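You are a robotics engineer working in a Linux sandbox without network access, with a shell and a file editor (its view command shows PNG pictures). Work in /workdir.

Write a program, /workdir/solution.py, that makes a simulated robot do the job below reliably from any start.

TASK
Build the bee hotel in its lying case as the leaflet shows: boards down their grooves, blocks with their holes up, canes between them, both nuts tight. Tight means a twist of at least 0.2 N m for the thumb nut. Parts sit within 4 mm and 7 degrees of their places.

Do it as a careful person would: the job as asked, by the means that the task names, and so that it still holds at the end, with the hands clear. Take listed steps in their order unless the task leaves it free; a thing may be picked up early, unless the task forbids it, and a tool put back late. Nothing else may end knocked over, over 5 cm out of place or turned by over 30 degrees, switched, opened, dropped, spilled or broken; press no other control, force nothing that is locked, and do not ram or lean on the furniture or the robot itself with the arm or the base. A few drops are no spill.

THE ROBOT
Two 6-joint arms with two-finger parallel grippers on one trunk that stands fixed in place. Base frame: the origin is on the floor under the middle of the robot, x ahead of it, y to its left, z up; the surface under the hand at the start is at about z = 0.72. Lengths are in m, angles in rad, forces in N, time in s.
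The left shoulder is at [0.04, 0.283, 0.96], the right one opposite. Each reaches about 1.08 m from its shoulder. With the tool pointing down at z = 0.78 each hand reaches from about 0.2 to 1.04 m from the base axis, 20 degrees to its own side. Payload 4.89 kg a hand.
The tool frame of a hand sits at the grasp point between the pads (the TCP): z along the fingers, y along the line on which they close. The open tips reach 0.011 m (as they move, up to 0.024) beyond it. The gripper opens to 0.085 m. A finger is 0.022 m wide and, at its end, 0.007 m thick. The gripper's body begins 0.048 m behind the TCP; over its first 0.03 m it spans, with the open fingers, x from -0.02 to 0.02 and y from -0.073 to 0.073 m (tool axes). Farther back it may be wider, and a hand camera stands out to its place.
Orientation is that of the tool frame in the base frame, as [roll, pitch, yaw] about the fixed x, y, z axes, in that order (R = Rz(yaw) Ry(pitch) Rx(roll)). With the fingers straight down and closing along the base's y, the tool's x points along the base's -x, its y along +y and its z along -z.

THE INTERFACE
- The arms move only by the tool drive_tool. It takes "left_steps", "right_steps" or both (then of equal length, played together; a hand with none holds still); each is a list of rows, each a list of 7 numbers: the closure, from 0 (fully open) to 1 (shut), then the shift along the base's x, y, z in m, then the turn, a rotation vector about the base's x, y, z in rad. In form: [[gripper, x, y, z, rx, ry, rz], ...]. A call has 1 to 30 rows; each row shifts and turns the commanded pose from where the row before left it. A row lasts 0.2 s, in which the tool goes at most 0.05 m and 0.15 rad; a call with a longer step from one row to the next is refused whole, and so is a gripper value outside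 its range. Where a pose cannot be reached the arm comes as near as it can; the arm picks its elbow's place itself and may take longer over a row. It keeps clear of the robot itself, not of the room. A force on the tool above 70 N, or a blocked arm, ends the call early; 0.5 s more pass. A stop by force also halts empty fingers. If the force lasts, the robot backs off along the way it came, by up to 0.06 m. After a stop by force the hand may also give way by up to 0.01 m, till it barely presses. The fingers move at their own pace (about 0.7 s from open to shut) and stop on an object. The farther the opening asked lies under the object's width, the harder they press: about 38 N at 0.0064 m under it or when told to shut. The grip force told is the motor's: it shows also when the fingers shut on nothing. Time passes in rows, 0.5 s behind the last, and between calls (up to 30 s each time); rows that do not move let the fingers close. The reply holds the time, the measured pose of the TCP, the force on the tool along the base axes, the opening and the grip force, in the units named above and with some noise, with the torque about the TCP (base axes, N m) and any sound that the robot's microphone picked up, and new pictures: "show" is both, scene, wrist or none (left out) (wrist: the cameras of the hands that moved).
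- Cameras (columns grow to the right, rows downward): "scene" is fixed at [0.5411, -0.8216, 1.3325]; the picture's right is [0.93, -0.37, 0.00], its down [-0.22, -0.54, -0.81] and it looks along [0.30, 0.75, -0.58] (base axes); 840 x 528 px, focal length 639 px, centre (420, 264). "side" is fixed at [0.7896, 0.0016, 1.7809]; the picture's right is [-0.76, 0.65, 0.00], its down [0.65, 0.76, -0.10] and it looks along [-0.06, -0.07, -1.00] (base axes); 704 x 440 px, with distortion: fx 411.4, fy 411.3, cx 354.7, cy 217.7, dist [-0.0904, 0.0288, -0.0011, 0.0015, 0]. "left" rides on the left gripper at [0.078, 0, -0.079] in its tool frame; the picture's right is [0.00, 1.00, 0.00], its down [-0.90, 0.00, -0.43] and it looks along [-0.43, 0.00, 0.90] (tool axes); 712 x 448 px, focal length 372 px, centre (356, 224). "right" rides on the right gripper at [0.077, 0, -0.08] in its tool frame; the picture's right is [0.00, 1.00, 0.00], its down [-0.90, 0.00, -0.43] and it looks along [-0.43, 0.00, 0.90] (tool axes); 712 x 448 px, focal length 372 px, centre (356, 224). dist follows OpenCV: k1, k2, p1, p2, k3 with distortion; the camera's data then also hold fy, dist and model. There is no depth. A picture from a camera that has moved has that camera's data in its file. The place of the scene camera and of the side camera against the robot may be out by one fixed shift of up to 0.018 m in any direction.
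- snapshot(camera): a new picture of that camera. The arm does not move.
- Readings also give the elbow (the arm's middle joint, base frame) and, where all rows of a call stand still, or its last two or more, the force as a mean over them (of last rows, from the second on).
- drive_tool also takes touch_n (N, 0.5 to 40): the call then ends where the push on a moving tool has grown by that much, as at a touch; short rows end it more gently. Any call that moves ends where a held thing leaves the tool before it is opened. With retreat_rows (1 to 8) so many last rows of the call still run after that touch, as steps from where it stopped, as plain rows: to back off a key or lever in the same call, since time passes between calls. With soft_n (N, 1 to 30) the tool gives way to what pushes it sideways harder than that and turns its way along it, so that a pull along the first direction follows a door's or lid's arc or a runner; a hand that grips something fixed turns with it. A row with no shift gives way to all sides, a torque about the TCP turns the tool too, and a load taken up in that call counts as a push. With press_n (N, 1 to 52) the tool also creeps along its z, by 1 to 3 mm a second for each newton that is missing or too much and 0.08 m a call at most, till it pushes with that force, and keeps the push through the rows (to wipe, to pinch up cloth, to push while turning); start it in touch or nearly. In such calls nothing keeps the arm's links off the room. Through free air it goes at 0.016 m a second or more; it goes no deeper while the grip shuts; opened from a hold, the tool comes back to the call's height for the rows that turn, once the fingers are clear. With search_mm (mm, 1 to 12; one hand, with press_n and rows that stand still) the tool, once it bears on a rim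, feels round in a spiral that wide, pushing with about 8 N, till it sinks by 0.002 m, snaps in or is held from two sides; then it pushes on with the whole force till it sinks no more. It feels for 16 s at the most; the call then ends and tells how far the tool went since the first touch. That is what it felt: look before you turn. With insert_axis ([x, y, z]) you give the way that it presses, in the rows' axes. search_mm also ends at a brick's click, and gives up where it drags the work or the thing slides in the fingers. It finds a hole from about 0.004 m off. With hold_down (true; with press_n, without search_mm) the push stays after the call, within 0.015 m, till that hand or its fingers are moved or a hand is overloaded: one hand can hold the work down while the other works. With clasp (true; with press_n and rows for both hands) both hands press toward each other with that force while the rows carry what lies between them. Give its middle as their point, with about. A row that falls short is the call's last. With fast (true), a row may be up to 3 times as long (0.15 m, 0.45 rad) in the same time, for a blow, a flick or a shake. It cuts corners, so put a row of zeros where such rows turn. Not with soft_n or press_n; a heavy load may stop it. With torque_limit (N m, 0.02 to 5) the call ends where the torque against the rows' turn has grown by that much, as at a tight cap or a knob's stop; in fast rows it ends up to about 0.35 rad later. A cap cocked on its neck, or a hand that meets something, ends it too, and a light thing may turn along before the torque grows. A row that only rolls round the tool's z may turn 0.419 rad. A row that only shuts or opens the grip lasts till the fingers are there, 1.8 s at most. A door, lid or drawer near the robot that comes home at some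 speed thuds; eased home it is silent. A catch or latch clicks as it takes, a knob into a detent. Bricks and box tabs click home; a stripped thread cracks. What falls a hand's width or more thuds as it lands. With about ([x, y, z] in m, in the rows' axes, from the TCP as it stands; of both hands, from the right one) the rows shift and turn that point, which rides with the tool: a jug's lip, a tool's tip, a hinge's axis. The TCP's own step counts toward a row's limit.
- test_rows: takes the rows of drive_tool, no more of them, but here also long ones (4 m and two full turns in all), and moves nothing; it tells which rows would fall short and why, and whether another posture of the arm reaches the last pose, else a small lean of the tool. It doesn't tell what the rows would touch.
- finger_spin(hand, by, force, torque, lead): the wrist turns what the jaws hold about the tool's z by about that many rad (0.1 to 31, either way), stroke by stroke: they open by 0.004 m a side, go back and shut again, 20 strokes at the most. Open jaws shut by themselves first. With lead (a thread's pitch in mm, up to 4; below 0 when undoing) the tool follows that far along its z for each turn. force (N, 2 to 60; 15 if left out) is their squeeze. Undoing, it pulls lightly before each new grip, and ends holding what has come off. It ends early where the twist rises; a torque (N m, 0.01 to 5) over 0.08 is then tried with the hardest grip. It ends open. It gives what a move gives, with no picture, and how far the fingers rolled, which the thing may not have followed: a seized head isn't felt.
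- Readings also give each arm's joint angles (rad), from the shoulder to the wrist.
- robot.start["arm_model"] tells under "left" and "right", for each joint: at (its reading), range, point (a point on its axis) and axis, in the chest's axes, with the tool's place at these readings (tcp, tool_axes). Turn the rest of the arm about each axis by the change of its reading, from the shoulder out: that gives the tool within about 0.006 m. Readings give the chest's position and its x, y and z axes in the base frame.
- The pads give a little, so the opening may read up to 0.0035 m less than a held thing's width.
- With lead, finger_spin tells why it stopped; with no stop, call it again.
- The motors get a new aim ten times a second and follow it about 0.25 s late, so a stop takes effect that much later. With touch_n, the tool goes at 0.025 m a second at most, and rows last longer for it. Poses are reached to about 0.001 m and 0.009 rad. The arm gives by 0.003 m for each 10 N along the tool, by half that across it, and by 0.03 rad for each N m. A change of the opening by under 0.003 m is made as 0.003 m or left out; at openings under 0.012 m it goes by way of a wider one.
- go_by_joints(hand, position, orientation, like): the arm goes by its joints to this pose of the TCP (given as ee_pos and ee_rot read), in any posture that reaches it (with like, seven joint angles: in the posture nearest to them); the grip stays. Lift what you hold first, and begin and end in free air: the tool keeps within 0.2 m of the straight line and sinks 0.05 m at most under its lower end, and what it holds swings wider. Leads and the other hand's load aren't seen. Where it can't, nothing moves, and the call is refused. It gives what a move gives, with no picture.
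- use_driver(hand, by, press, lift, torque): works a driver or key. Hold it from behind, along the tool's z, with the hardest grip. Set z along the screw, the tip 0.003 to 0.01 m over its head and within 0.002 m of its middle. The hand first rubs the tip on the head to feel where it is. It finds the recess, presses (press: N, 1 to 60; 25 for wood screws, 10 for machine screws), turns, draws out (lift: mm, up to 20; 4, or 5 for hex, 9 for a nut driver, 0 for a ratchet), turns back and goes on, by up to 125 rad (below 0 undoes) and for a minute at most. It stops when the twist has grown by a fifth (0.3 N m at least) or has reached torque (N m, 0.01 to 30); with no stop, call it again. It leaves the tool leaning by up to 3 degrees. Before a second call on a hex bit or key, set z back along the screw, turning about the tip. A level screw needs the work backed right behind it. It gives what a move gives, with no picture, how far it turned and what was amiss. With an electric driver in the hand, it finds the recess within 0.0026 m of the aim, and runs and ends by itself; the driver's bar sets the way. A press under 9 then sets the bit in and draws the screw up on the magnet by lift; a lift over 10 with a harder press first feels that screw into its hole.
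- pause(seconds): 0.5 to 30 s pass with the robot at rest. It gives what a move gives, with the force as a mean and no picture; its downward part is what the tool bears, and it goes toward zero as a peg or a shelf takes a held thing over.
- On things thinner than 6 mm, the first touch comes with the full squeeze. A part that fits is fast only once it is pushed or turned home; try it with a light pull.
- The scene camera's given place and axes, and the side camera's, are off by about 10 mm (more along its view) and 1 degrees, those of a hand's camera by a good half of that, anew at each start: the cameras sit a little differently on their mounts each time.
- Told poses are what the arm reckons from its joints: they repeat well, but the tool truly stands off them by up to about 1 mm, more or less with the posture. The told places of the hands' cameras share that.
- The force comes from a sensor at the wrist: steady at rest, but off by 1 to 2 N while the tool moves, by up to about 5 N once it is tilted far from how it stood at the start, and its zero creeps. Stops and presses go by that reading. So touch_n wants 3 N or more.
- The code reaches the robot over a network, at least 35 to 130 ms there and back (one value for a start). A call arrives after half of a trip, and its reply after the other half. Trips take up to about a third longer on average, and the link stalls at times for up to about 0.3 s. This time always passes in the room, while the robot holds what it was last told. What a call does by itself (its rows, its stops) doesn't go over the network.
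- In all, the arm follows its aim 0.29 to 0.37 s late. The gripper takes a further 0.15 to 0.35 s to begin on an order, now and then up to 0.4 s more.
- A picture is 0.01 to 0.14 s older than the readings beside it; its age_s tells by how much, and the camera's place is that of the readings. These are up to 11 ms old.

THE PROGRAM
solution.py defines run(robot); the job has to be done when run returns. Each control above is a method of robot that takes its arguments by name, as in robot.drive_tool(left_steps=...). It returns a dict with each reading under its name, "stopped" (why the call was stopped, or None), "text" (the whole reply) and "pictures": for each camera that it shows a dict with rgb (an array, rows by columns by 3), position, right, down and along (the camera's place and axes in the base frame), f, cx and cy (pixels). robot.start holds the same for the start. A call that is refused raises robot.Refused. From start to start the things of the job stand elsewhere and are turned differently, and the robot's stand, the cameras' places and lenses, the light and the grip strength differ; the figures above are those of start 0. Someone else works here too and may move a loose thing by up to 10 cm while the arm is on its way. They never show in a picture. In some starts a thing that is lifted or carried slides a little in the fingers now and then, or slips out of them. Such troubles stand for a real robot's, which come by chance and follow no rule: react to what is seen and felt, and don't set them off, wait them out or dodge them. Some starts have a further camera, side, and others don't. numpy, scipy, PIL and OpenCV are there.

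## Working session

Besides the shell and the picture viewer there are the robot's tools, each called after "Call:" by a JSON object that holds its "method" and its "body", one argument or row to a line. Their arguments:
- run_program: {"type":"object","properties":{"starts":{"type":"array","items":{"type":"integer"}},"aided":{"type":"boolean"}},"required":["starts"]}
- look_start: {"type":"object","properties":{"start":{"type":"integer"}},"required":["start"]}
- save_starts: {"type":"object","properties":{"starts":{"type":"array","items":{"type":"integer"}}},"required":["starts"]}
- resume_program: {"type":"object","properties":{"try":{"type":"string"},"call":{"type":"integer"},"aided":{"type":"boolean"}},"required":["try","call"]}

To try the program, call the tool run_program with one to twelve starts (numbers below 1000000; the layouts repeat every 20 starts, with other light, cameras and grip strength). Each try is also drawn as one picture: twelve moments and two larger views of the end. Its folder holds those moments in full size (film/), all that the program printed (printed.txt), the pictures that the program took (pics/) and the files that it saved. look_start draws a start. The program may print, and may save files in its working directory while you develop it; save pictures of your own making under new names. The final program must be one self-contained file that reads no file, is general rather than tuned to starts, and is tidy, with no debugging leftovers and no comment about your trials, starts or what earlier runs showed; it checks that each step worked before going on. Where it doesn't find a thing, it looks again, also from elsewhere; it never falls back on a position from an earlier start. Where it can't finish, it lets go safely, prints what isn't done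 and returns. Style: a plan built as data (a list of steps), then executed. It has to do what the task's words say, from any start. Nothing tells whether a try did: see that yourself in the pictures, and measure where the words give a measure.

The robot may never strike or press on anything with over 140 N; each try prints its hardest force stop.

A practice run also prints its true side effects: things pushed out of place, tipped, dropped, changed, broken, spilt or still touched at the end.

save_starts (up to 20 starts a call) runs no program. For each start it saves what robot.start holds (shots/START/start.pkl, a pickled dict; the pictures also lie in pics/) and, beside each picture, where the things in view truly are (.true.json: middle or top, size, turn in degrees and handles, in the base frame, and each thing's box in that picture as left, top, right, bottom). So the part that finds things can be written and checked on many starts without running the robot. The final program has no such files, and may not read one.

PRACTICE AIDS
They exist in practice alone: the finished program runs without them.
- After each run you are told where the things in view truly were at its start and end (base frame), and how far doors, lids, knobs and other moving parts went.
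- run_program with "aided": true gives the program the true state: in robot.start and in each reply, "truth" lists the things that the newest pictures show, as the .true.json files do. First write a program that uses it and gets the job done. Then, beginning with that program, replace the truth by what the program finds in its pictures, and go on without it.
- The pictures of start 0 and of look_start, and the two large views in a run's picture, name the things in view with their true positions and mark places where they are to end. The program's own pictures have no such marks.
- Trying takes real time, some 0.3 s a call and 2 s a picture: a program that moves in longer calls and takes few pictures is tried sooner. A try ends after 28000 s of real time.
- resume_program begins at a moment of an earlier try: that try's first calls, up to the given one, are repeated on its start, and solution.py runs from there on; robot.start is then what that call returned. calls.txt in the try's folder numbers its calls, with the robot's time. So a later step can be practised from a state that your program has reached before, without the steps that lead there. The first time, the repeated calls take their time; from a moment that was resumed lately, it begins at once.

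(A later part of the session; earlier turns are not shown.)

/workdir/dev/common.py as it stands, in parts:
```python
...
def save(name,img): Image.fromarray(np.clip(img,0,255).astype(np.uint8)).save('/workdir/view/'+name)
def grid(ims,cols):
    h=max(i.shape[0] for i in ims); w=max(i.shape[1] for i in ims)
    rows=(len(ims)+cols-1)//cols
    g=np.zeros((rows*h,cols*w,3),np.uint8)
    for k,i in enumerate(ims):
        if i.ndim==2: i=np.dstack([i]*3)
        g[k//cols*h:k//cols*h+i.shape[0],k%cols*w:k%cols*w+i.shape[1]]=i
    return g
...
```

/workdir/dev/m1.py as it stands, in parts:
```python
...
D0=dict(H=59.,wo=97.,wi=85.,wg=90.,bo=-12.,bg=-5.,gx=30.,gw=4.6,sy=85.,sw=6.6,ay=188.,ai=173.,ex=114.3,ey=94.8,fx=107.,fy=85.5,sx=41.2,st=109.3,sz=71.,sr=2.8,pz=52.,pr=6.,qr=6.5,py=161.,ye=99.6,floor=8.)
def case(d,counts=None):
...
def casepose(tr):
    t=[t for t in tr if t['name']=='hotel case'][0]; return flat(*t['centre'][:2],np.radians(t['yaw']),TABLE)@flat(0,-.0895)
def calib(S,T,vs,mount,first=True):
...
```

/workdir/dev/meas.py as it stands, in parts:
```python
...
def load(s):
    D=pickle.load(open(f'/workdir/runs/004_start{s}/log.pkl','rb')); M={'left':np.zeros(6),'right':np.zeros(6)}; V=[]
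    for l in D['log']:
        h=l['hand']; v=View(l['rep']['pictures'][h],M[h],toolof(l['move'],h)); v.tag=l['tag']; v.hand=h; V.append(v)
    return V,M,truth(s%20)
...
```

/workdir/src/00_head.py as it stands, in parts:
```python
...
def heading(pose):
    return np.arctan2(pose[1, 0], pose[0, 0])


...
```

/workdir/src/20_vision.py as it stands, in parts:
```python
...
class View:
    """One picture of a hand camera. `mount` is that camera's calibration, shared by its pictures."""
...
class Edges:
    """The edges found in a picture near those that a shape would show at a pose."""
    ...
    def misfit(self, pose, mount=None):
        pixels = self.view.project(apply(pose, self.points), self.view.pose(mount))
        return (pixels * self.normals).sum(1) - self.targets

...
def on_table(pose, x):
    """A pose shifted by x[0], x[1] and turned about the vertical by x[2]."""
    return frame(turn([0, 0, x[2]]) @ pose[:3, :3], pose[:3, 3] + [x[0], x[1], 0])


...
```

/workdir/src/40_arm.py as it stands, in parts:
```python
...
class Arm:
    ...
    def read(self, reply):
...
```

```bash
cd /workdir && cat src/00_head.py src/10_shape.py src/20_vision.py
```

```text
"""Builds the bee hotel in its lying case, in the order of the leaflet."""
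from functools import lru_cache

import cv2
import numpy as np
from scipy.spatial.transform import Rotation

MM = 0.001
TABLE = 0.72                      # height of the table top
OPEN = 0.0853                     # widest opening of the fingers
UP = np.array([0.0, 0.0, 1.0])


# ------------------------------------------------------------------------------------------------
# Poses, as 4 x 4 matrices
# ------------------------------------------------------------------------------------------------
def turn(rotation_vector):
    return cv2.Rodrigues(np.asarray(rotation_vector, float))[0]


def frame(rotation=np.eye(3), position=(0, 0, 0)):
    pose = np.eye(4)
    pose[:3, :3], pose[:3, 3] = rotation, position
    return pose


def twist(x):
    return frame(turn(x[3:6]), x[:3])


def flat(x, y, yaw=0.0, z=0.0):
    return frame(turn([0, 0, yaw]), [x, y, z])


def inverse(pose):
    return frame(pose[:3, :3].T, -pose[:3, :3].T @ pose[:3, 3])


def apply(pose, points):
    return np.asarray(points) @ pose[:3, :3].T + pose[:3, 3]


def shifted(pose, shift):
    return frame(pose[:3, :3], pose[:3, 3] + shift)


def heading(pose):
    return np.arctan2(pose[1, 0], pose[0, 0])


def rotation_between(start, end):
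    return Rotation.from_matrix(end[:3, :3] @ start[:3, :3].T).as_rotvec()


def unit(vector):
    return np.asarray(vector, float) / (np.linalg.norm(vector) + 1e-12)


def wrap(angle):
    return (angle + np.pi) % (2 * np.pi) - np.pi


# ------------------------------------------------------------------------------------------------
# Shapes
# ------------------------------------------------------------------------------------------------
class Shape:
    """Convex solids, which hide and block, and the edges that show in a picture. Sizes are in mm."""

    def __init__(self, spacing=2.5):
        self.spacing = spacing
        self.points, self.tangents = np.zeros((2, 0, 3))
        self.solids, self.barrels = [], []

    @property
    def length(self):
        return max(len(self.points), 1)

    def add(self, points, tangents):
        self.points = np.r_[self.points, np.asarray(points) * MM]
        self.tangents = np.r_[self.tangents, np.broadcast_to(tangents, np.shape(points))]

    def line(self, start, end, count=None):
        start, end = np.array(start, float), np.array(end, float)
        count = count or max(2, round(np.linalg.norm(end - start) / self.spacing))
        self.add(start + (end - start) * np.linspace(0, 1, count + 2)[1:-1, None], unit(end - start))

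    def path(self, corners, z, closed=False):
        for start, end in zip(corners, [*corners[1:], corners[0]] if closed else corners[1:]):
            self.line((*start, z), (*end, z))

    def circle(self, x, y, z, radius, count=None):
        angles = np.linspace(0, 2 * np.pi, count or max(8, round(2 * np.pi * radius / self.spacing)), False)
        cos, sin, zero = np.cos(angles), np.sin(angles), 0 * angles
        self.add(np.c_[x + radius * cos, y + radius * sin, z + zero], np.c_[-sin, cos, zero])

    def prism(self, corners, low, high):
        """A solid over a convex polygon, kept as the planes of its faces and as its corners."""
        corners = np.array(corners, float) * MM
        normals = (np.roll(corners, -1, 0) - corners)[:, ::-1] * [1, -1]
        normals *= np.sign(((corners - corners.mean(0)) * normals).sum(1, keepdims=True))
        normals /= np.linalg.norm(normals, axis=1, keepdims=True)
        self.solids.append((np.r_[np.c_[normals, np.zeros(len(normals))], [UP, -UP]],
                            np.r_[(normals * corners).sum(1), high * MM, -low * MM],
                            np.array([(*corner, z * MM) for corner in corners for z in (low, high)])))

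    def box(self, x0, x1, y0, y1, low, high):
        self.prism([(x0, y0), (x1, y0), (x1, y1), (x0, y1)], low, high)

    def cylinder(self, x, y, radius, low, high, flanks=True):
        angles = np.linspace(0, 2 * np.pi, 12, False)
        self.prism(np.c_[x + radius * np.cos(angles), y + radius * np.sin(angles)], low, high)
        if flanks:
            self.barrels.append((np.array([x, y]) * MM, radius * MM, np.arange(low + 3, high - 1, 4.0) * MM))

    def outline(self, eye):
        """All edge points with their directions, the flanks of cylinders as seen from `eye`."""
        points, tangents = [self.points], [self.tangents]
        for axis, radius, heights in self.barrels:
            offset = eye[:2] - axis
            if np.linalg.norm(offset) > 1.5 * radius:
                for side in (-1, 1):
                    angle = np.arctan2(offset[1], offset[0]) + side * np.arccos(radius / np.linalg.norm(offset))
                    flank = axis + radius * np.array([np.cos(angle), np.sin(angle)])
                    points.append(np.c_[np.tile(flank, (len(heights), 1)), heights])
                    tangents.append(np.tile(UP, (len(heights), 1)))
        return np.concatenate(points), np.concatenate(tangents)

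    def hides(self, points, eye):
        hidden = np.zeros(len(points), bool)
        for normals, levels, _ in self.solids:
            outside = points @ normals.T - levels + 0.15 * MM
            rate = (eye - points) @ normals.T
            crossing = -outside / np.where(np.abs(rate) < 1e-9, 1e-9, rate)
            enter = np.where(rate <= -1e-9, crossing, 0).max(1)
            leave = np.where(rate > -1e-9, crossing, 1).min(1)
            hidden |= np.maximum(enter, 0) < leave
        return hidden

    def distance(self, points):
        """About how far each point is outside the shape; below zero inside it."""
        return np.min([(points @ normals.T - levels).max(1) for normals, levels, _ in self.solids], 0)


def rectangle(length, width):
    return [(x * length / 2, y * width / 2) for x, y in ((-1, -1), (1, -1), (1, 1), (-1, 1))]


def tip_reach(gap):
    """How far the finger tips stand beyond the TCP at this opening."""
    return 0.0238 - 0.0572 + np.sqrt(0.0572 ** 2 - (gap / 2 - 0.006) ** 2)


@lru_cache(None)
def finger_shape(gap):
    """The fingers in the tool frame, a little oversized, for what they hide."""
    shape, half, tip = Shape(), gap / 2 / MM, tip_reach(gap) / MM
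    for side in (-1, 1):
        shape.box(-13, 13, side * (half - 1.5), side * (half + 9), tip - 40, tip + 2)
        shape.box(-13, 13, side * half, side * (half + 16), tip - 40, tip - 4)
        shape.box(-17, 17, side * (half - 2), side * (half + 33), tip - 56, tip - 35)
        shape.box(-22, 22, side * (half - 9), side * 80, tip - 95, tip - 50)
    return shape


# ------------------------------------------------------------------------------------------------
# Pictures and the fitting of shapes to them
# ------------------------------------------------------------------------------------------------
class View:
    """One picture of a hand camera. `mount` is that camera's calibration, shared by its pictures."""

    def __init__(self, picture, mount, tool=None, gap=OPEN):
        self.rgb = np.asarray(picture["rgb"])[..., :3].astype(np.float32)
        self.f = picture["f"]
        self.centre = np.array([picture["cx"], picture["cy"]]) - 0.5
        u, _, v = np.linalg.svd(np.c_[picture["right"], picture["down"], picture["along"]])
        self.told = frame(u @ v, picture["position"])
        self.mount, self.tool, self.gap = mount, tool, gap
        light = np.log(self.rgb + 20.0)
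        grey = light.mean(2, keepdims=True)
        self.tones = cv2.GaussianBlur(grey + 2.0 * (light - grey), (0, 0), 0.7)

    def pose(self, mount=None):
        return self.told @ twist(self.mount if mount is None else mount)

    def project(self, points, camera=None):
        camera = self.pose() if camera is None else camera
        local = (points - camera[:3, 3]) @ camera[:3, :3]
        return local[..., :2] / np.maximum(local[..., 2:], 1e-3) * self.f + self.centre

    def on_level(self, pixels, z):
        """Where the rays of these pixels meet the level z."""
        camera = self.pose()
        rays = (np.asarray(pixels, float) - self.centre) / self.f
        rays = rays @ camera[:3, :2].T + camera[:3, 2]
        return camera[:3, 3] + rays * (z - camera[2, 3]) / np.minimum(rays[..., 2:], -1e-3)

    def inside(self, pixels, border=3):
        height, width = self.rgb.shape[:2]
        return ((pixels >= border) & (pixels < [width - border, height - border])).all(-1)

    def clear(self):
        """1 where the picture isn't taken up by the fingers, else 0."""
        mask = np.ones(self.rgb.shape[:2], np.float32)
        eye = self.pose()
        for _, _, corners in finger_shape(round(self.gap, 3)).solids:
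            corners = apply(self.tool, corners)
            if ((corners - eye[:3, 3]) @ eye[:3, 2]).min() > 0.005:
                cv2.fillConvexPoly(mask, cv2.convexHull(self.project(corners).astype(np.int32)), 0)
        return mask

    def sees(self, points, things):
        """Which points are in the picture and hidden neither by the things nor by the fingers."""
        eye = self.pose()[:3, 3]
        seen = self.inside(self.project(points))
        for shape, pose in [*things, (finger_shape(round(self.gap, 3)), self.tool)]:
            if seen.any():
                back = inverse(pose)
                seen[seen] = ~shape.hides(apply(back, points[seen]), apply(back, eye))
        return seen


def sample(image, pixels):
    flat = pixels.reshape(-1, pixels.shape[-2], 2).astype(np.float32)
    values = cv2.remap(image, flat[..., 0], flat[..., 1], cv2.INTER_LINEAR, borderMode=cv2.BORDER_REPLICATE)
    return values.reshape(pixels.shape[:-1] + image.shape[2:])


class Edges:
    """The edges found in a picture near those that a shape would show at a pose."""

    def __init__(self, view, shape, pose, others, reach):
        points, tangents = shape.outline(apply(inverse(pose), view.pose()[:3, 3]))
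        world = apply(pose, points)
        seen = view.sees(world, [(shape, pose), *others])
        self.view, self.points, self.share = view, points[seen], seen.sum() / shape.length
        pixels = view.project(world[seen])
        along = view.project(world[seen] + 1e-4 * tangents[seen] @ pose[:3, :3].T) - pixels
        along /= np.linalg.norm(along, axis=1, keepdims=True) + 1e-9
        self.normals = along[:, ::-1] * [1, -1]
        self.strength, self.offsets, self.targets = np.zeros((3, len(pixels)))
        if not len(pixels):
            return
        steps = np.arange(-reach - 1, reach + 1.01, 0.5)
        across = pixels[:, None] + steps[:, None] * self.normals[:, None]
        profile = sum(sample(view.tones, across + k * along[:, None]) for k in (-1.2, 0, 1.2)) / 3
        slope = np.linalg.norm(profile[:, 2:] - profile[:, :-2], axis=2)
        before, middle, after = slope[:, :-2], slope[:, 1:-1], slope[:, 2:]
        peaks = np.where((middle >= before) & (middle > after), middle, 0)
        best = (np.sqrt(peaks) * np.exp(-0.5 * (steps[2:-2] / reach) ** 2)).argmax(1)
        at = np.arange(len(best)), best
        shift = 0.25 * (before[at] - after[at]) / np.minimum(before[at] - 2 * middle[at] + after[at], -1e-6)
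        self.offsets = steps[2:-2][best] + np.clip(shift, -0.25, 0.25)
        self.targets = (pixels * self.normals).sum(1) + self.offsets
        self.strength = np.clip((peaks[at] - 0.015) / 0.06, 0, 1)

    def misfit(self, pose, mount=None):
        pixels = self.view.project(apply(pose, self.points), self.view.pose(mount))
        return (pixels * self.normals).sum(1) - self.targets

    def support(self):
        """The share of the visible outline that lies on an edge of the picture."""
        if len(self.points) < 12:
            return 0.0
        return float(np.mean(self.strength * np.exp(-0.5 * (self.offsets / 1.0) ** 2)))


def robust_solve(misfit, x, weights, spread, scale):
    """Least squares that disregards outliers; `spread` is how far each unknown may be from zero."""
    x, spread = np.array(x, float), np.asarray(spread, float)
    for _ in range(3):
        residual = misfit(x)
        jacobian = np.stack([(misfit(x + 1e-5 * e) - residual) / 1e-5 for e in np.eye(len(x))], 1)
        weighted = jacobian.T * weights / (1 + (residual / scale) ** 2) ** 2
        normal = weighted @ jacobian + np.diag(spread ** -2.0)
        x -= np.linalg.solve(normal, weighted @ residual + x / spread ** 2)
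    return x


def on_table(pose, x):
    """A pose shifted by x[0], x[1] and turned about the vertical by x[2]."""
    return frame(turn([0, 0, x[2]]) @ pose[:3, :3], pose[:3, 3] + [x[0], x[1], 0])


def fit(shape, pose, views, others=(), reaches=(6, 4, 2.5, 1.5), vary=on_table, spread=(0.02, 0.02, 0.5)):
    """Moves a shape onto the edges of the pictures. Returns its pose, its support and the share seen."""
    x = np.zeros(len(spread))
    for reach in reaches:
        found = [Edges(view, shape, vary(pose, x), others, reach) for view in views]
        weights = np.concatenate([edges.strength for edges in found])
        if len(weights) < 12:
            return pose, 0.0, 0.0
        x = robust_solve(lambda y: np.concatenate([edges.misfit(vary(pose, y)) for edges in found]),
                         x, weights, spread, 0.6 * reach)
    found = [Edges(view, shape, vary(pose, x), others, 2) for view in views]
    shares = np.array([edges.share for edges in found])
    support = np.dot([edges.support() for edges in found], shares) / max(shares.sum(), 1e-6)
    return vary(pose, x), support, shares.max()
```

```bash
cd /workdir && cat src/25_match.py src/40_arm.py dev/common.py dev/meas.py dev/m1.py dev/x1.py dev/mk.sh
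```

```text
class Plan:
    """A picture redrawn as seen from above at one height, with the direction of its edges."""

    def __init__(self, view, z, step, centre=None, radius=0.0):
        self.step = step
        if centre is None:
            height, width = view.rgb.shape[:2]
            corners = view.on_level([(0, 0), (width, 0), (0, height), (width, height)], z)[:, :2]
            eye = view.pose()[:2, 3]
            low, high = np.maximum(corners.min(0), eye - 0.42), np.minimum(corners.max(0), eye + 0.42)
        else:
            low, high = np.array(centre[:2]) - radius, np.array(centre[:2]) + radius
        self.origin = low
        xs, ys = np.meshgrid(np.arange(low[0], high[0], step), np.arange(low[1], high[1], step))
        pixels = view.project(np.dstack([xs, ys, np.full_like(xs, z)]))
        self.valid = (view.inside(pixels) * sample(view.clear(), pixels)).astype(np.float32)
        self.tones = sample(view.tones, pixels)
        smooth = cv2.GaussianBlur(self.tones, (0, 0), 0.6)
        dx, dy = (cv2.Sobel(smooth, cv2.CV_32F, k, 1 - k) / 8 for k in (1, 0))
        cos, sin = (dx * dx - dy * dy).sum(2), 2 * (dx * dy).sum(2)
        power = np.hypot(cos, sin) + 1e-9
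        weight = np.clip((np.sqrt(power) - 0.012) / 0.05, 0, 1) * self.valid / power
        self.edges = [cos * weight, sin * weight]

    def stamp(self, points, values, half):
        kernel = np.zeros((2 * half + 1, 2 * half + 1), np.float32)
        cells = np.round(points[:, :2] / self.step).astype(int) + half
        np.add.at(kernel, (cells[:, 1], cells[:, 0]), values / len(points))
        return kernel

    def matches(self, points, tangents, face, likeness, yaws, least):
        """Peaks (score, x, y, yaw) where an outline meets edges and its face has the right colour."""
        half = int(np.linalg.norm(points[:, :2], axis=1).max() / self.step) + 2
        colour = (likeness(self.tones) * self.valid).astype(np.float32)
        if colour.sum() * self.step ** 2 < 1e-4:
            return []

        def correlate(image, where, values):
            return cv2.filter2D(image, -1, self.stamp(where, values, half), borderType=cv2.BORDER_CONSTANT)

        best, best_yaw = np.zeros((2,) + colour.shape, np.float32)
        for yaw in yaws:
            spin = turn([0, 0, yaw]).T
            normal = 2 * (np.arctan2(tangents[:, 1], tangents[:, 0]) + yaw) + np.pi
            score = (correlate(self.edges[0], points @ spin, np.cos(normal))
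                     + correlate(self.edges[1], points @ spin, np.sin(normal)))
            score *= correlate(colour, face @ spin, np.ones(len(face)))
            best_yaw[score > best] = yaw
            best = np.maximum(best, score)
        rows, columns = np.nonzero((best > least) & (best >= cv2.dilate(best, np.ones((9, 9)))))
        return sorted(((best[r, c], *(self.origin + np.array([c, r]) * self.step), best_yaw[r, c])
                       for r, c in zip(rows, columns)), reverse=True)


# ------------------------------------------------------------------------------------------------
# The arms
# ------------------------------------------------------------------------------------------------
FINGERS_DOWN = np.diag([-1.0, 1.0, -1.0])     # the tool's axes with the camera toward the robot


def tool_pose(position, yaw=0.0, lean=(0, 0, 0)):
    return frame(turn(lean) @ turn([0, 0, yaw]) @ FINGERS_DOWN, position)


def lean_and_yaw(tool):
    axis = np.cross(-UP, tool[:3, 2])
    lean = unit(axis) * np.arctan2(np.linalg.norm(axis), -tool[2, 2])
    return lean, heading(turn(-lean) @ tool[:3, :3] @ FINGERS_DOWN)


class Arm:
    """One arm with its hand and camera. `aim` is the commanded pose of the tool, `pose` the measured one."""

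    LINKS = (0.425, 0.3922)       # upper arm and forearm
    WRIST = (0.1333, 0.0997, 0.2422)   # sideways, outward and along the tool
    ROLL_LIMIT = 2.98

    def __init__(self, robot, name):
        self.robot, self.name = robot, name
        self.side = 1 if name == "left" else -1
        self.root = np.array(robot.start["chest position"]) + robot.start["arm_model"][name]["point"][0]
        self.mount = np.zeros(6)
        self.opening = OPEN
        self.read(robot.start)
        self.aim = self.pose

    def read(self, reply):
        self.pose = frame(Rotation.from_euler("xyz", reply[self.name + "_ee_rot"]).as_matrix(),
                          reply[self.name + "_ee_pos"])
        self.gap = reply[self.name + "_finger_gap"]
        self.squeeze = reply[self.name + "_grip_force"]
        self.force = np.array(reply[self.name + "_force"])
        self.torque = np.array(reply[self.name + "_wrist_torque"])
        self.stopped = reply["stopped"]
        self.text = reply["text"]

    def posture(self, tool):
        """For a pose of the tool: the reach left over, the last joint's angle and the forearm's end."""
        sideways, outward, along = self.WRIST
        wrist = tool[:3, 3] - along * tool[:3, 2] - self.root
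        bearing = np.arctan2(wrist[1], wrist[0]) + self.side * np.arcsin(
            min(1.0, sideways / np.hypot(wrist[0], wrist[1])))
        left = np.array([-np.sin(bearing), np.cos(bearing), 0.0])
        out = unit(np.cross(tool[:3, 2], left))
        end = wrist - outward * out + self.side * sideways * left
        roll = np.arctan2(np.cross(-out, tool[:3, 0]) @ -tool[:3, 2], -out @ tool[:3, 0])
        return sum(self.LINKS) - np.linalg.norm(end), roll, end + self.root

    def reaches(self, tool):
        spare, roll, _ = self.posture(tool)
        return spare > 0.006 and abs(roll) < self.ROLL_LIMIT

    def between(self, start, end, step, turn_step):
        """Poses from start to end; the hand rolls the way that its last joint allows."""
        (lean0, yaw0), (lean1, yaw1) = lean_and_yaw(start), lean_and_yaw(end)
        roll = self.posture(end)[1] - self.posture(start)[1]
        spin = roll + wrap(yaw1 - yaw0 - roll)
        count = int(np.ceil(max(np.linalg.norm(end[:3, 3] - start[:3, 3]) / step,
                                (abs(spin) + np.linalg.norm(lean1 - lean0)) / turn_step, 1e-3)))
        return [tool_pose(start[:3, 3] + k * (end[:3, 3] - start[:3, 3]), yaw0 + k * spin,
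                          lean0 + k * (lean1 - lean0)) for k in np.linspace(0, 1, count + 1)[1:]]

    def drive(self, poses, **options):
        """Takes the tool through these poses, one a row. Returns whether it went all the way."""
        closure = float(np.clip(1 - self.opening / OPEN, 0, 1))
        for first in range(0, len(poses), 30):
            way = [self.aim, *poses[first:first + 30]]
            rows = [[closure, *map(float, b[:3, 3] - a[:3, 3]), *map(float, rotation_between(a, b))]
                    for a, b in zip(way, way[1:])]
            self.read(self.robot.drive_tool(**{self.name + "_steps": rows}, **options))
            self.aim = way[-1]
            if self.stopped and "row's line" in self.stopped:
                self.aim = self.nearest_on(way)
            elif self.stopped or "short" in self.text or "press_n" in options:
                self.aim = self.pose
            if self.stopped or "short" in self.text:
                return False
        return True

    def nearest_on(self, way):
        fine = [pose for a, b in zip(way, way[1:]) for pose in self.between(a, b, 0.0001, 0.01)]
        return min(fine, key=lambda pose: np.linalg.norm(pose[:3, 3] - self.pose[:3, 3]))

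    def move(self, *targets, step=0.04, rest=0, **options):
        poses = [self.aim]
        for target in targets:
            poses += self.between(poses[-1], target, step, 0.145)
        return self.drive(poses[1:] + [poses[-1]] * rest, **options)

    def set_fingers(self, opening):
        self.opening = opening
        self.drive([self.aim])

    def look(self):
        return View(self.robot.snapshot(camera=self.name)["pictures"][self.name], self.mount, self.pose, self.gap)

    def viewpoint(self, point, yaw, height, offset=(0.02, 0.0)):
        """A pose from which the camera sees the point, leaning as far as the reach calls for."""
        upright = tool_pose(point, yaw) @ frame(position=(-offset[0], -offset[1], -height))
        axis = unit(np.cross(-UP, np.array(point) - self.root))
        for angle in np.arange(0, 0.7, 0.03):
            pose = frame(turn(angle * axis), point) @ frame(position=-np.array(point)) @ upright
            if self.posture(pose)[0] > 0.012:
                break
        return pose


import pickle, json, glob, numpy as np, cv2
from PIL import Image
def start(s): return pickle.load(open(f'/workdir/shots/{s}/start.pkl','rb'))
def truth(s):
    out=[]
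    for f in glob.glob(f'/workdir/shots/{s}/pics/*.true.json'):
        for t in json.load(open(f))['things']:
            if not any(o['name']==t['name'] and np.allclose(o['centre'],t['centre'],atol=.002) for o in out): out.append(t)
    return sorted(out,key=lambda t:t['name'])
def save(name,img): Image.fromarray(np.clip(img,0,255).astype(np.uint8)).save('/workdir/view/'+name)
def grid(ims,cols):
    h=max(i.shape[0] for i in ims); w=max(i.shape[1] for i in ims)
    rows=(len(ims)+cols-1)//cols
    g=np.zeros((rows*h,cols*w,3),np.uint8)
    for k,i in enumerate(ims):
        if i.ndim==2: i=np.dstack([i]*3)
        g[k//cols*h:k//cols*h+i.shape[0],k%cols*w:k%cols*w+i.shape[1]]=i
    return g
from scipy.spatial.transform import Rotation as Rot
from scipy.optimize import least_squares
def camRP(pic,x=None):
    R=np.c_[pic['right'],pic['down'],pic['along']]; U,_,V=np.linalg.svd(R); R=U@V; p=np.array(pic['position'])
    if x is not None: p=p+R@x[:3]; R=R@Rot.from_rotvec(x[3:6]).as_matrix()
    return R,p
def proj(pic,X,x=None):
    R,p=camRP(pic,x); c=(np.asarray(X)-p)@R
    return c[...,:2]/c[...,2:]*pic['f']+[pic['cx']-.5,pic['cy']-.5]
def ortho(pic,x,o,yaw,z,ext,res):
    xs=np.arange(ext[0],ext[1],res); ys=np.arange(ext[3],ext[2],-res); X,Y=np.meshgrid(xs,ys)
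    c,s=np.cos(yaw),np.sin(yaw)
    uv=proj(pic,np.dstack([o[0]+c*X-s*Y,o[1]+s*X+c*Y,np.full_like(X,z)]),x).astype(np.float32)
    return cv2.remap(pic['rgb'],uv[...,0],uv[...,1],cv2.INTER_CUBIC)
def pics(path): return [list(l['rep']['pictures'].values())[0] for l in pickle.load(open(path,'rb'))]
def projd(pic,X):
    R,p=camRP(pic); c=(np.asarray(X)-p)@R; x,y=c[...,0]/c[...,2],c[...,1]/c[...,2]
    if 'dist' in pic:
        k1,k2,p1,p2,k3=pic['dist']; r=x*x+y*y; g=1+k1*r+k2*r*r+k3*r**3
        x,y=x*g+2*p1*x*y+p2*(r+2*x*x),y*g+p1*(r+2*y*y)+2*p2*x*y
    return np.stack([x*pic['f']+pic['cx'],y*pic.get('fy',pic['f'])+pic['cy']],-1)
from common import *
for f in ('00_head','10_shape','20_vision','25_match'): exec(open(f'/workdir/src/{f}.py').read())
RUNS=[0,1,23,44,65,88,113,134,155,177]
def toolof(m,h): return frame(Rot.from_euler('xyz',m[h+'_ee_rot']).as_matrix(),m[h+'_ee_pos'])
def load(s):
    D=pickle.load(open(f'/workdir/runs/004_start{s}/log.pkl','rb')); M={'left':np.zeros(6),'right':np.zeros(6)}; V=[]
    for l in D['log']:
        h=l['hand']; v=View(l['rep']['pictures'][h],M[h],toolof(l['move'],h)); v.tag=l['tag']; v.hand=h; V.append(v)
    return V,M,truth(s%20)
def draw(v,things,others=(),k=2):
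    im=cv2.resize(v.rgb,None,fx=k,fy=k,interpolation=cv2.INTER_CUBIC).clip(0,255).astype(np.uint8)
    for sh,T in things:
        e=Edges(v,sh,T,[o for o in others if o[1] is not T],2)
        for u,s,o in zip(v.project(apply(T,e.points)),e.strength,e.offsets):
            cv2.circle(im,tuple(int(round(a)) for a in (u+.5)*k-.5),1,(0,0,255) if s*np.exp(-.5*o*o)>.4 else (255,0,0),-1)
    return im
def rect(v,T,z,ext,res):
    X,Y=np.meshgrid(np.arange(ext[0],ext[1],res),np.arange(ext[3],ext[2],-res))
    return sample(v.rgb,v.project(apply(T,np.dstack([X,Y,0*X+z])*MM)))
from meas import *
D0=dict(H=59.,wo=97.,wi=85.,wg=90.,bo=-12.,bg=-5.,gx=30.,gw=4.6,sy=85.,sw=6.6,ay=188.,ai=173.,ex=114.3,ey=94.8,fx=107.,fy=85.5,sx=41.2,st=109.3,sz=71.,sr=2.8,pz=52.,pr=6.,qr=6.5,py=161.,ye=99.6,floor=8.)
def case(d,counts=None):
    g=type('g',(),d); S=Shape(); H=g.H
    def path(c,z,n):
        for a,b,k in zip(c,c[1:],n): S.line((*a,z),(*b,z),k)
    path([(-g.wo,g.bo),(g.wo,g.bo)],H,[60]); path([(-g.gx+g.gw,0),(g.gx-g.gw,0)],H,[18])
    S.box(-g.wo,g.wo,g.bo,g.bg,0,H); S.box(-g.gx+g.gw,g.gx-g.gw,g.bo,0,0,H)
    for m in (-1,1):
        M=lambda c:[(m*x,y) for x,y in c]
        path(M([(g.wo,g.bo),(g.wo,90)]),H,[36])
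        path(M([(g.gx-g.gw,0),(g.gx-g.gw,g.bg),(g.gx+g.gw,g.bg),(g.gx+g.gw,0),(g.wi,0),(g.wi,g.sy-g.sw),(g.wg,g.sy-g.sw),(g.wg,g.sy+g.sw),(g.wi,g.sy+g.sw),(g.wi,g.ye)]),H,[3,4,3,18,28,3,5,3,3])
        path(M([(0,g.ay),(g.ex,g.ey),(g.fx,g.fy),(0,g.ai)]),68,[50,4,50])
        for x,y in M([(g.gx-g.gw,0),(g.gx+g.gw,0),(g.wi,g.sy-g.sw),(g.wi,g.sy+g.sw)]): S.line((x,y,H-30),(x,y,H),6)
        S.prism(M([(0,g.ay),(g.ex,g.ey),(g.fx,g.fy),(0,g.ai)]),0,68)
        S.box(m*g.wg,m*g.wo,g.bo,97,0,H); S.box(m*g.wi,m*g.wo,0,g.sy-g.sw,0,H); S.box(m*g.wi,m*g.wg,g.sy+g.sw,g.ye,0,H); S.box(m*(g.gx+g.gw),m*g.wo,g.bo,0,0,H)
        S.circle(m*g.sx,g.st,g.pz,g.qr,16); S.circle(m*g.sx,g.st,g.sz,g.sr,10); S.cylinder(m*g.sx,g.st,g.sr,52,70.5,False); S.cylinder(m*g.sx,g.st,6,0,51.5,False)
    S.circle(0,g.py,g.pz,g.pr,16); S.cylinder(0,g.py,5.5,0,51.5,False)
    return S
def casepose(tr):
    t=[t for t in tr if t['name']=='hotel case'][0]; return flat(*t['centre'][:2],np.radians(t['yaw']),TABLE)@flat(0,-.0895)
def calib(S,T,vs,mount,first=True):
    if first:
        obs=[]
        top=abs(S.points[:,2]-.068)<1e-5; face=np.array([(m*t*.1116,.183-t*.092,0) for m in (-1,1) for t in np.linspace(0.05,.95,20)])
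        for v in vs:
            P=Plan(v,TABLE+.068,.002,T[:3,3],.25)
            m=P.matches(S.points[top],S.tangents[top],face,lambda t:np.clip((t[...,1]-t[...,0])/.15,0,1),heading(T)+np.radians(np.arange(-6,7,1.5)),.05)
            if not m: continue
            Tv=flat(*m[0][1:],TABLE)
            ray=apply(Tv,[0,.183,.068])-v.pose()[:3,3]
            Tv=max((fit(S,shifted(Tv,ray*dz/ray[2]),[v],reaches=(4,2.5),vary=lambda p,x:p@twist(x),spread=[.01]*3+[.01]*3) for dz in np.arange(-.012,.0121,.004)),key=lambda r:r[1])[0]
            Tv,sup,sh=fit(S,Tv,[v],reaches=(3,2,1.5),vary=lambda p,x:p@twist(x),spread=[.01]*3+[.03]*3)
            if sup>.75 and sh>.3: obs.append(Edges(v,S,Tv,(),1.5))
        x=np.zeros(9)
        for sc in (100,10,2): x=robust_solve(lambda y:np.concatenate([e.misfit(on_table(T,y[6:]),y[:6]) for e in obs]),x,np.concatenate([e.strength for e in obs]),[.01]*3+[.02]*3+[.02,.02,.1],sc)
        mount[:]=x[:6]; T=on_table(T,x[6:])
    for reach in (3,2,1.5):
        obs=[Edges(v,S,T,(),reach) for v in vs]
        x=robust_solve(lambda y:np.concatenate([e.misfit(on_table(T,y[6:]),y[:6]) for e in obs]),np.r_[mount,0,0,0],np.concatenate([e.strength for e in obs]),[.01]*3+[.02]*3+[.02,.02,.1],.6*reach)
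        mount[:]=x[:6]; T=on_table(T,x[6:])
    return T,[e.support() for e in obs]
if __name__=='__main__':
    d=dict(D0,H=60.5,ay=190.3,ai=175.6,ex=115.3,ey=95.4,fx=107.9,fy=86.3,sx=42,st=110,pz=53.5,py=162,gw=4.4,sr=2.5,qr=7); G=[]
    for s in RUNS:
        V,M,tr=load(s)
        for h in M:
            vs=[v for v in V if v.hand==h and v.tag in ('case','survey')]; T,sup=calib(case(d),casepose(tr),vs,M[h]); G.append([s,h,vs,M[h],T])
    keys=[k for k in d if k not in('floor','ye')]
    for it in range(5):
        S=case(d); A=np.zeros((len(keys),)*2); b=np.zeros(len(keys))
        dS=[(case({**d,k:d[k]+.01}).points-S.points)/.01 for k in keys]
        from scipy.spatial import cKDTree; kd=cKDTree(S.points)
        for g in G:
            s,h,vs,m,T=g; T,sup=calib(S,T,vs,m,False); g[4]=T
            obs=[Edges(v,S,T,(),2) for v in vs]
            f=lambda y:np.concatenate([e.misfit(on_table(T,y[6:]),y[:6]) for e in obs]); x=np.r_[m,0,0,0]; r=f(x)
            J=[(f(x+1e-5*e)-r)/1e-5 for e in np.eye(9)]; idx=[kd.query(e.points)[1] for e in obs]
            for dk in dS:
                for e,i in zip(obs,idx): e.points=S.points[i]+dk[i]*.01
                J.append((f(x)-r)/.01)
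            J=np.array(J).T; w=np.concatenate([e.strength for e in obs])/(1+r**2)**2
            N=J.T*w@J; n=J.T*w@r; K=N[9:,:9]@np.linalg.inv(N[:9,:9]); A+=N[9:,9:]-K@N[:9,9:]; b+=n[9:]-K@n[:9]
            if it==4: print(s,h,(m*1e3).round(1),(T[:2,3]*1e3).round(1),np.degrees(heading(T)).round(2),np.round(np.mean(sup),2),np.round((T[:2,3]-casepose(truth(s%20))[:2,3])*1e3,1),np.median(abs(r)).round(2))
        for k,dx in zip(keys,np.linalg.solve(A+1e-3*np.eye(len(keys)),b)): d[k]-=dx
    print({k:round(float(v),2) for k,v in d.items()})
    pickle.dump({(g[0],g[1]):(g[3],g[4]) for g in G},open('cal.pkl','wb'))
    save('a.png',draw(G[2][2][4],[(case(d),G[2][4])]))
import pickle
def run(robot):
    R=Arm(robot,'right'); L=Arm(robot,'left'); log=[]; T={}; touch=[]
    def note(rep):
        for t in rep.get('truth') or []: T[(t['name'],tuple(np.round(t['centre'],2)))]=t
    def shot(A,tag):
        r=robot.snapshot(camera=A.name); note(r); log.append(dict(tag=tag,hand=A.name,pic=r['pictures'][A.name],tool=A.pose,gap=A.gap,aim=A.aim))
    def go(A,*p):
        if not A.move(*p,rest=2): print('short',A.name,A.stopped,[l for l in A.text.split('\n') if 'short' in l])
    def look(A,c,z,yaw,h,tag,off=(.02,0)):
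        go(A,A.viewpoint([c[0],c[1],z],yaw,h,off)); shot(A,tag)
    note(robot.start); get=lambda n:[t for t in T.values() if t['name']==n]
    go(L,tool_pose([.42,.22,1.0]))
    for x,y in [(.55,-.45),(.80,-.45),(.78,-.15),(.55,-.15)]: go(R,tool_pose([x,y,1.0])); shot(R,'survey')
    case=get('hotel case')[0]; c=case['centre']; C=flat(*c[:2],np.radians(case['yaw']),TABLE)@flat(0,-.0895)
    CAL=[(0,.16,(.03,.07)),(0,.16,(.03,-.07)),(1.3,.06,(.02,0)),(2.4,.1,(.0,0)),(0,.04,(.03,0)),(-1.3,.06,(.02,0)),(-2.4,.1,(.04,0))]
    for yaw,h,off in CAL: look(R,c,.78,yaw,h,'case',off)
    go(R,R.viewpoint([c[0],c[1],.78],0,.08)); R.set_fingers(0)
    for name,p in (('wall',(.091,.04)),('floor',(0,.04)),('roof',(.058,.1355))):
        q=apply(C,[*p,0]); go(R,tool_pose([q[0],q[1],.83],0)); R.move(tool_pose([q[0],q[1],.74],0),step=.002,touch_n=3); R.drive([R.aim]*3); touch.append((name,R.pose[2,3],R.force[2])); go(R,tool_pose([q[0],q[1],.84],0))
    q=[c[0]-.16,c[1]-.02]
    R.set_fingers(OPEN)
    for n,z in (('timber block',.784),('clay block',.784),('yellow gable',.73)):
        for t in get(n)[:1+(n=='timber block')]:
            y=(np.radians(t['yaw'])+np.pi)%np.pi-np.pi/2
            go(R,R.viewpoint([*t['centre'][:2],.8],y,.06,(.03,0)))
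            look(R,t['centre'],z,y,.045 if z>.75 else .09,n,(.03,0)); look(R,t['centre'],z,y-np.sign(y)*1.57,.045 if z>.75 else .09,n,(0,0))
    go(R,tool_pose([.5,-.45,1.0]))
    for x,y in [(.55,.18),(.78,.18)]: go(L,tool_pose([x,y,1.0])); shot(L,'survey')
    for yaw,h,off in CAL: look(L,c,.78,yaw,h,'case',off)
    t=get('grooved shelf')[0]; c=np.array(t['centre'])-[.024,0,0]
    for yaw,off in ((-1.57,(.03,.04)),(0,(.05,0)),(1.57,(.03,.04))): look(L,c,.775,yaw,.08,'rack',off)
    for n,z in (('bamboo cane',.786),('thumb nut',.744)):
        t=get(n)[0]
        for yaw,off in ((0,(0,0)),(0,(-.06,0)),(-1,(.04,0))): look(L,t['centre'],z,yaw,.82-z,n,off)
    pickle.dump(dict(log=log,truth=list(T.values()),touch=touch),open('log.pkl','wb'))
    print(np.round([t[1:] for t in touch],4).tolist())
#!/bin/bash
# mk.sh extra...: concatenates the sources (and extra dev files) into solution.py
cd /workdir; cat src/*.py "$@" > solution.py; python3 -m py_compile solution.py
```

View /workdir/start0/pics/000_scene.png

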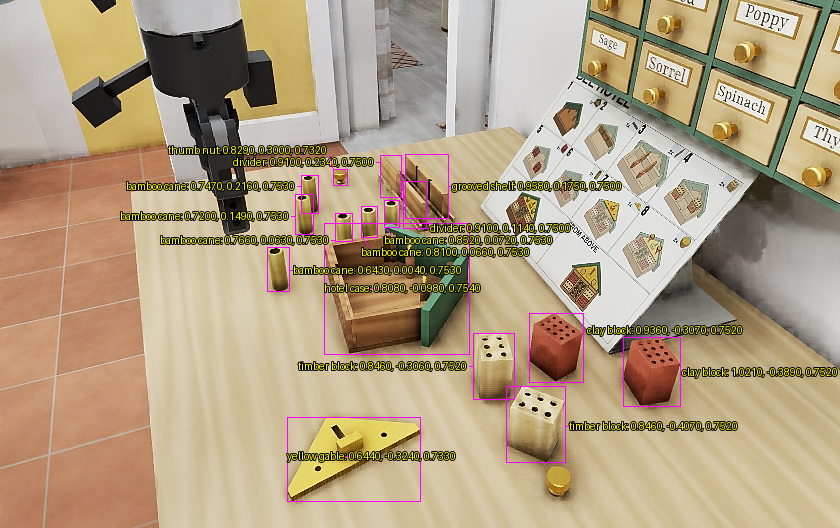

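```bash
cd /workdir/dev && cat > d6.py <<'E'
from common import *
import sys
for f in ('00_head','10_shape','20_vision','25_match'): exec(open(f'/workdir/src/{f}.py').read())
def load6(s,run='006'):
    D=pickle.load(open(f'/workdir/runs/{run}_start{s}/log.pkl','rb')); M={'left':np.zeros(6),'right':np.zeros(6)}; V=[]
    for l in D['log']:
        h=l['hand']; v=View(l['pic'],M[h],l['tool'],l['gap']); v.tag=l['tag']; v.hand=h; V.append(v)
    return V,M,D['truth']
R6=[2,5,26,50,72,99]
E
python3 -c "
from d6 import *
V,M,tr=load6(26)
print([(i,v.tag,v.hand[0]) for i,v in enumerate(V)])
for t in tr: print(t['name'],np.round(t['centre'],4),t.get('yaw'),t.get('size'))
print(tr[0])
save('a.png',grid([V[i].rgb for i in (8,11,15,17)],2))
"
```

```text
[(0, 'survey', 'r'), (1, 'survey', 'r'), (2, 'survey', 'r'), (3, 'survey', 'r'), (4, 'case', 'r'), (5, 'case', 'r'), (6, 'case', 'r'), (7, 'case', 'r'), (8, 'case', 'r'), (9, 'case', 'r'), (10, 'case', 'r'), (11, 'timber block', 'r'), (12, 'timber block', 'r'), (13, 'timber block', 'r'), (14, 'timber block', 'r'), (15, 'clay block', 'r'), (16, 'clay block', 'r'), (17, 'yellow gable', 'r'), (18, 'yellow gable', 'r'), (19, 'survey', 'l'), (20, 'survey', 'l'), (21, 'case', 'l'), (22, 'case', 'l'), (23, 'case', 'l'), (24, 'case', 'l'), (25, 'case', 'l'), (26, 'case', 'l'), (27, 'case', 'l'), (28, 'rack', 'l'), (29, 'rack', 'l'), (30, 'rack', 'l'), (31, 'bamboo cane', 'l'), (32, 'bamboo cane', 'l'), (33, 'bamboo cane', 'l'), (34, 'thumb nut', 'l'), (35, 'thumb nut', 'l'), (36, 'thumb nut', 'l')]
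hotel case [ 0.805 -0.048  0.754] -96.0 [0.231, 0.202, 0.068]
grooved shelf [0.888 0.223 0.75 ] -95.0 [0.178, 0.012, 0.05]
divider [0.846 0.287 0.75 ] -95.0 [0.088, 0.008, 0.05]
divider [0.835 0.168 0.75 ] -95.0 [0.088, 0.008, 0.05]
timber block [ 0.766 -0.253  0.752] -60.0 [0.05, 0.038, 0.064]
timber block [ 0.822 -0.366  0.752] -94.0 [0.05, 0.038, 0.064]
clay block [ 0.917 -0.219  0.752] -87.0 [0.05, 0.038, 0.064]
clay block [ 0.891 -0.329  0.752] -107.0 [0.05, 0.038, 0.064]
bamboo cane [0.609 0.013 0.753] -54.0 [0.025, 0.025, 0.066]
bamboo cane [0.668 0.126 0.753] -76.0 [0.025, 0.025, 0.066]
bamboo cane [0.777 0.138 0.753] 136.0 [0.025, 0.025, 0.066]
bamboo cane [0.648 0.223 0.753] 153.0 [0.025, 0.025, 0.066]
bamboo cane [0.598 0.251 0.753] -102.0 [0.025, 0.025, 0.066]
bamboo cane [0.701 0.238 0.753] -85.0 [0.025, 0.025, 0.066]
yellow gable [ 0.632 -0.276  0.733] 46.0 [0.162, 0.078, 0.026]
thumb nut [0.762 0.315 0.732] -9.0 [0.026, 0.026, 0.024]
{'name': 'hotel case', 'centre': [0.805, -0.048, 0.754], 'size': [0.231, 0.202, 0.068], 'yaw': -96.0, 'tilt': 0, 'foot_top_z': [0.72, 0.788]}
```

View /workdir/view/a.png

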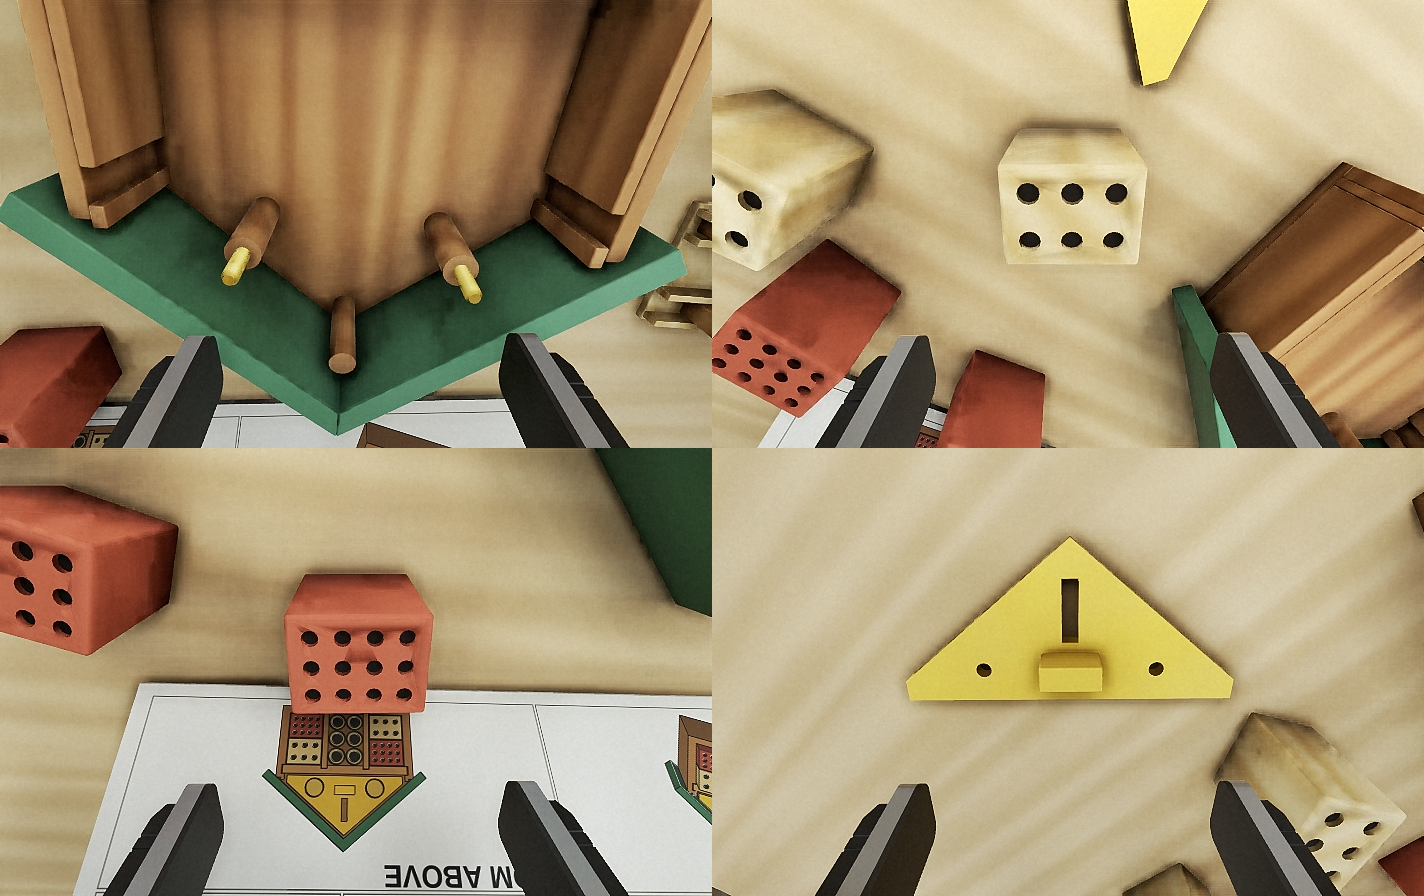

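```bash
cd /workdir/dev && sed -e 's/68,\[50/g.R,[50/; s/,0,68)/,0,g.R)/; s/52,70.5,False/50,67.5,False/; s/0,51.5,False/0,49.5,False/g; s/\.068/.065/g' m1.py | sed -n '1,/^if __name__/p' | head -n -1 | sed 's/^from meas import \*/from meas import *\nfrom d6 import load6,R6/' > m2.py && cat >> m2.py <<'E'
D1=dict(D0,H=58,R=65,ay=190.1,ai=175.5,ex=115.25,ey=95.25,fx=107.8,fy=86.2,sx=42,st=110,pz=50.5,sz=68.5,py=162,gw=4.3,sw=6.45,sr=2.3,qr=7,pr=6.2)
if __name__=='__main__':
    d=dict(D1); G=[]
    for s in R6:
        V,M,tr=load6(s)
        for h in M:
            vs=[v for v in V if v.hand==h and v.tag in ('case','survey')]; T,sup=calib(case(d),casepose(tr),vs,M[h]); G.append([s,h,vs,M[h],T,casepose(tr)])
    keys=[k for k in d if k not in('floor','ye','H')]
    for it in range(4):
        S=case(d); A=np.zeros((len(keys),)*2); b=np.zeros(len(keys))
        dS=[(case({**d,k:d[k]+.01}).points-S.points)/.01 for k in keys]
        from scipy.spatial import cKDTree; kd=cKDTree(S.points)
        for g in G:
            s,h,vs,m,T,T0=g; T,sup=calib(S,T,vs,m,False); g[4]=T
            obs=[Edges(v,S,T,(),2) for v in vs]
            f=lambda y:np.concatenate([e.misfit(on_table(T,y[6:]),y[:6]) for e in obs]); x=np.r_[m,0,0,0]; r=f(x)
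            J=[(f(x+1e-5*e)-r)/1e-5 for e in np.eye(9)]; idx=[kd.query(e.points)[1] for e in obs]
            for dk in dS:
                for e,i in zip(obs,idx): e.points=S.points[i]+dk[i]*.01
                J.append((f(x)-r)/.01)
            J=np.array(J).T; w=np.concatenate([e.strength for e in obs])/(1+r**2)**2
            N=J.T*w@J; n=J.T*w@r; K=N[9:,:9]@np.linalg.inv(N[:9,:9]); A+=N[9:,9:]-K@N[:9,9:]; b+=n[9:]-K@n[:9]
            if it==3: print(s,h,(m*1e3).round(1),(T[:2,3]*1e3).round(1),np.degrees(heading(T)).round(2),np.round(np.mean(sup),2),np.round((T[:2,3]-T0[:2,3])*1e3,1),np.median(abs(r)).round(2))
        for k,dx in zip(keys,np.linalg.solve(A+1e-3*np.eye(len(keys)),b)): d[k]-=dx
    print({k:round(float(v),2) for k,v in d.items()})
    pickle.dump({(g[0],g[1]):(g[3],g[4]) for g in G},open('cal6.pkl','wb'))
E
time python3 m2.py
```

```text
2 left [ 3.2  4.1 -0.7 -8.3  2.7  6.8] [ 702.1 -121.9] -94.43 0.89 [-0.6  0.8] 0.27
2 right [-0.9 -1.4 -8.2 -7.4  1.8  6.9] [ 704.4 -122.1] -94.39 0.94 [1.7 0.7] 0.17
5 left [-3.1 -3.8 11.4 -7.6 -5.4 -0.9] [670.4 -82.4] -80.3 0.92 [-0.4  0.1] 0.25
5 right [  5.7  -1.1   9.5   7.2 -10.4   5.2] [669.4 -80.7] -80.36 0.84 [-1.5  1.9] 0.22
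26 left [ 0.6  1.9  4.8 -0.1  4.3  1.7] [715.9 -39.2] -95.57 0.9 [-0.1 -0.5] 0.27
26 right [-3.  -9.3  3.3  3.5 12.5  4.9] [716.7 -40.3] -95.56 0.84 [ 0.7 -1.7] 0.21
50 left [-1.3 -4.2  3.2 -4.7  6.3 -5.2] [627.7 -71.8] -87.06 0.92 [-0.9 -0.1] 0.22
50 right [-0.8  1.6 -0.9 -4.5  6.7 -3.8] [629.4 -70.6] -87.04 0.84 [0.8 1.1] 0.19
72 left [-5.5 -4.8 -3.7  4.8  3.5  1.8] [ 599.3 -129. ] -91.25 0.93 [-0.2  0.5] 0.2
72 right [ 4.2 -3.3 14.  -3.3  1.4 -0.7] [ 600.8 -128.7] -91.26 0.93 [1.3 0.7] 0.22
99 left [-3.  -1.7  4.8  1.1  6.9  6.3] [ 644.9 -157.2] -90.01 0.93 [0.4 0.8] 0.24
99 right [-4.  -9.1  5.9 -2.2 -5.1 -3.6] [ 645.7 -158.7] -89.98 0.86 [ 1.2 -0.7] 0.29
{'H': 58.0, 'wo': 96.89, 'wi': 85.07, 'wg': 90.0, 'bo': -11.74, 'bg': -4.98, 'gx': 30.0, 'gw': 4.39, 'sy': 85.06, 'sw': 6.49, 'ay': 190.19, 'ai': 175.74, 'ex': 115.26, 'ey': 95.37, 'fx': 107.76, 'fy': 86.24, 'sx': 42.01, 'st': 110.13, 'sz': 68.58, 'sr': 2.02, 'pz': 50.46, 'pr': 6.14, 'qr': 7.05, 'py': 162.18, 'ye': 99.6, 'floor': 8.0, 'R': 64.98}
real	0m48.862s
user	0m52.272s
sys	0m1.329s
```

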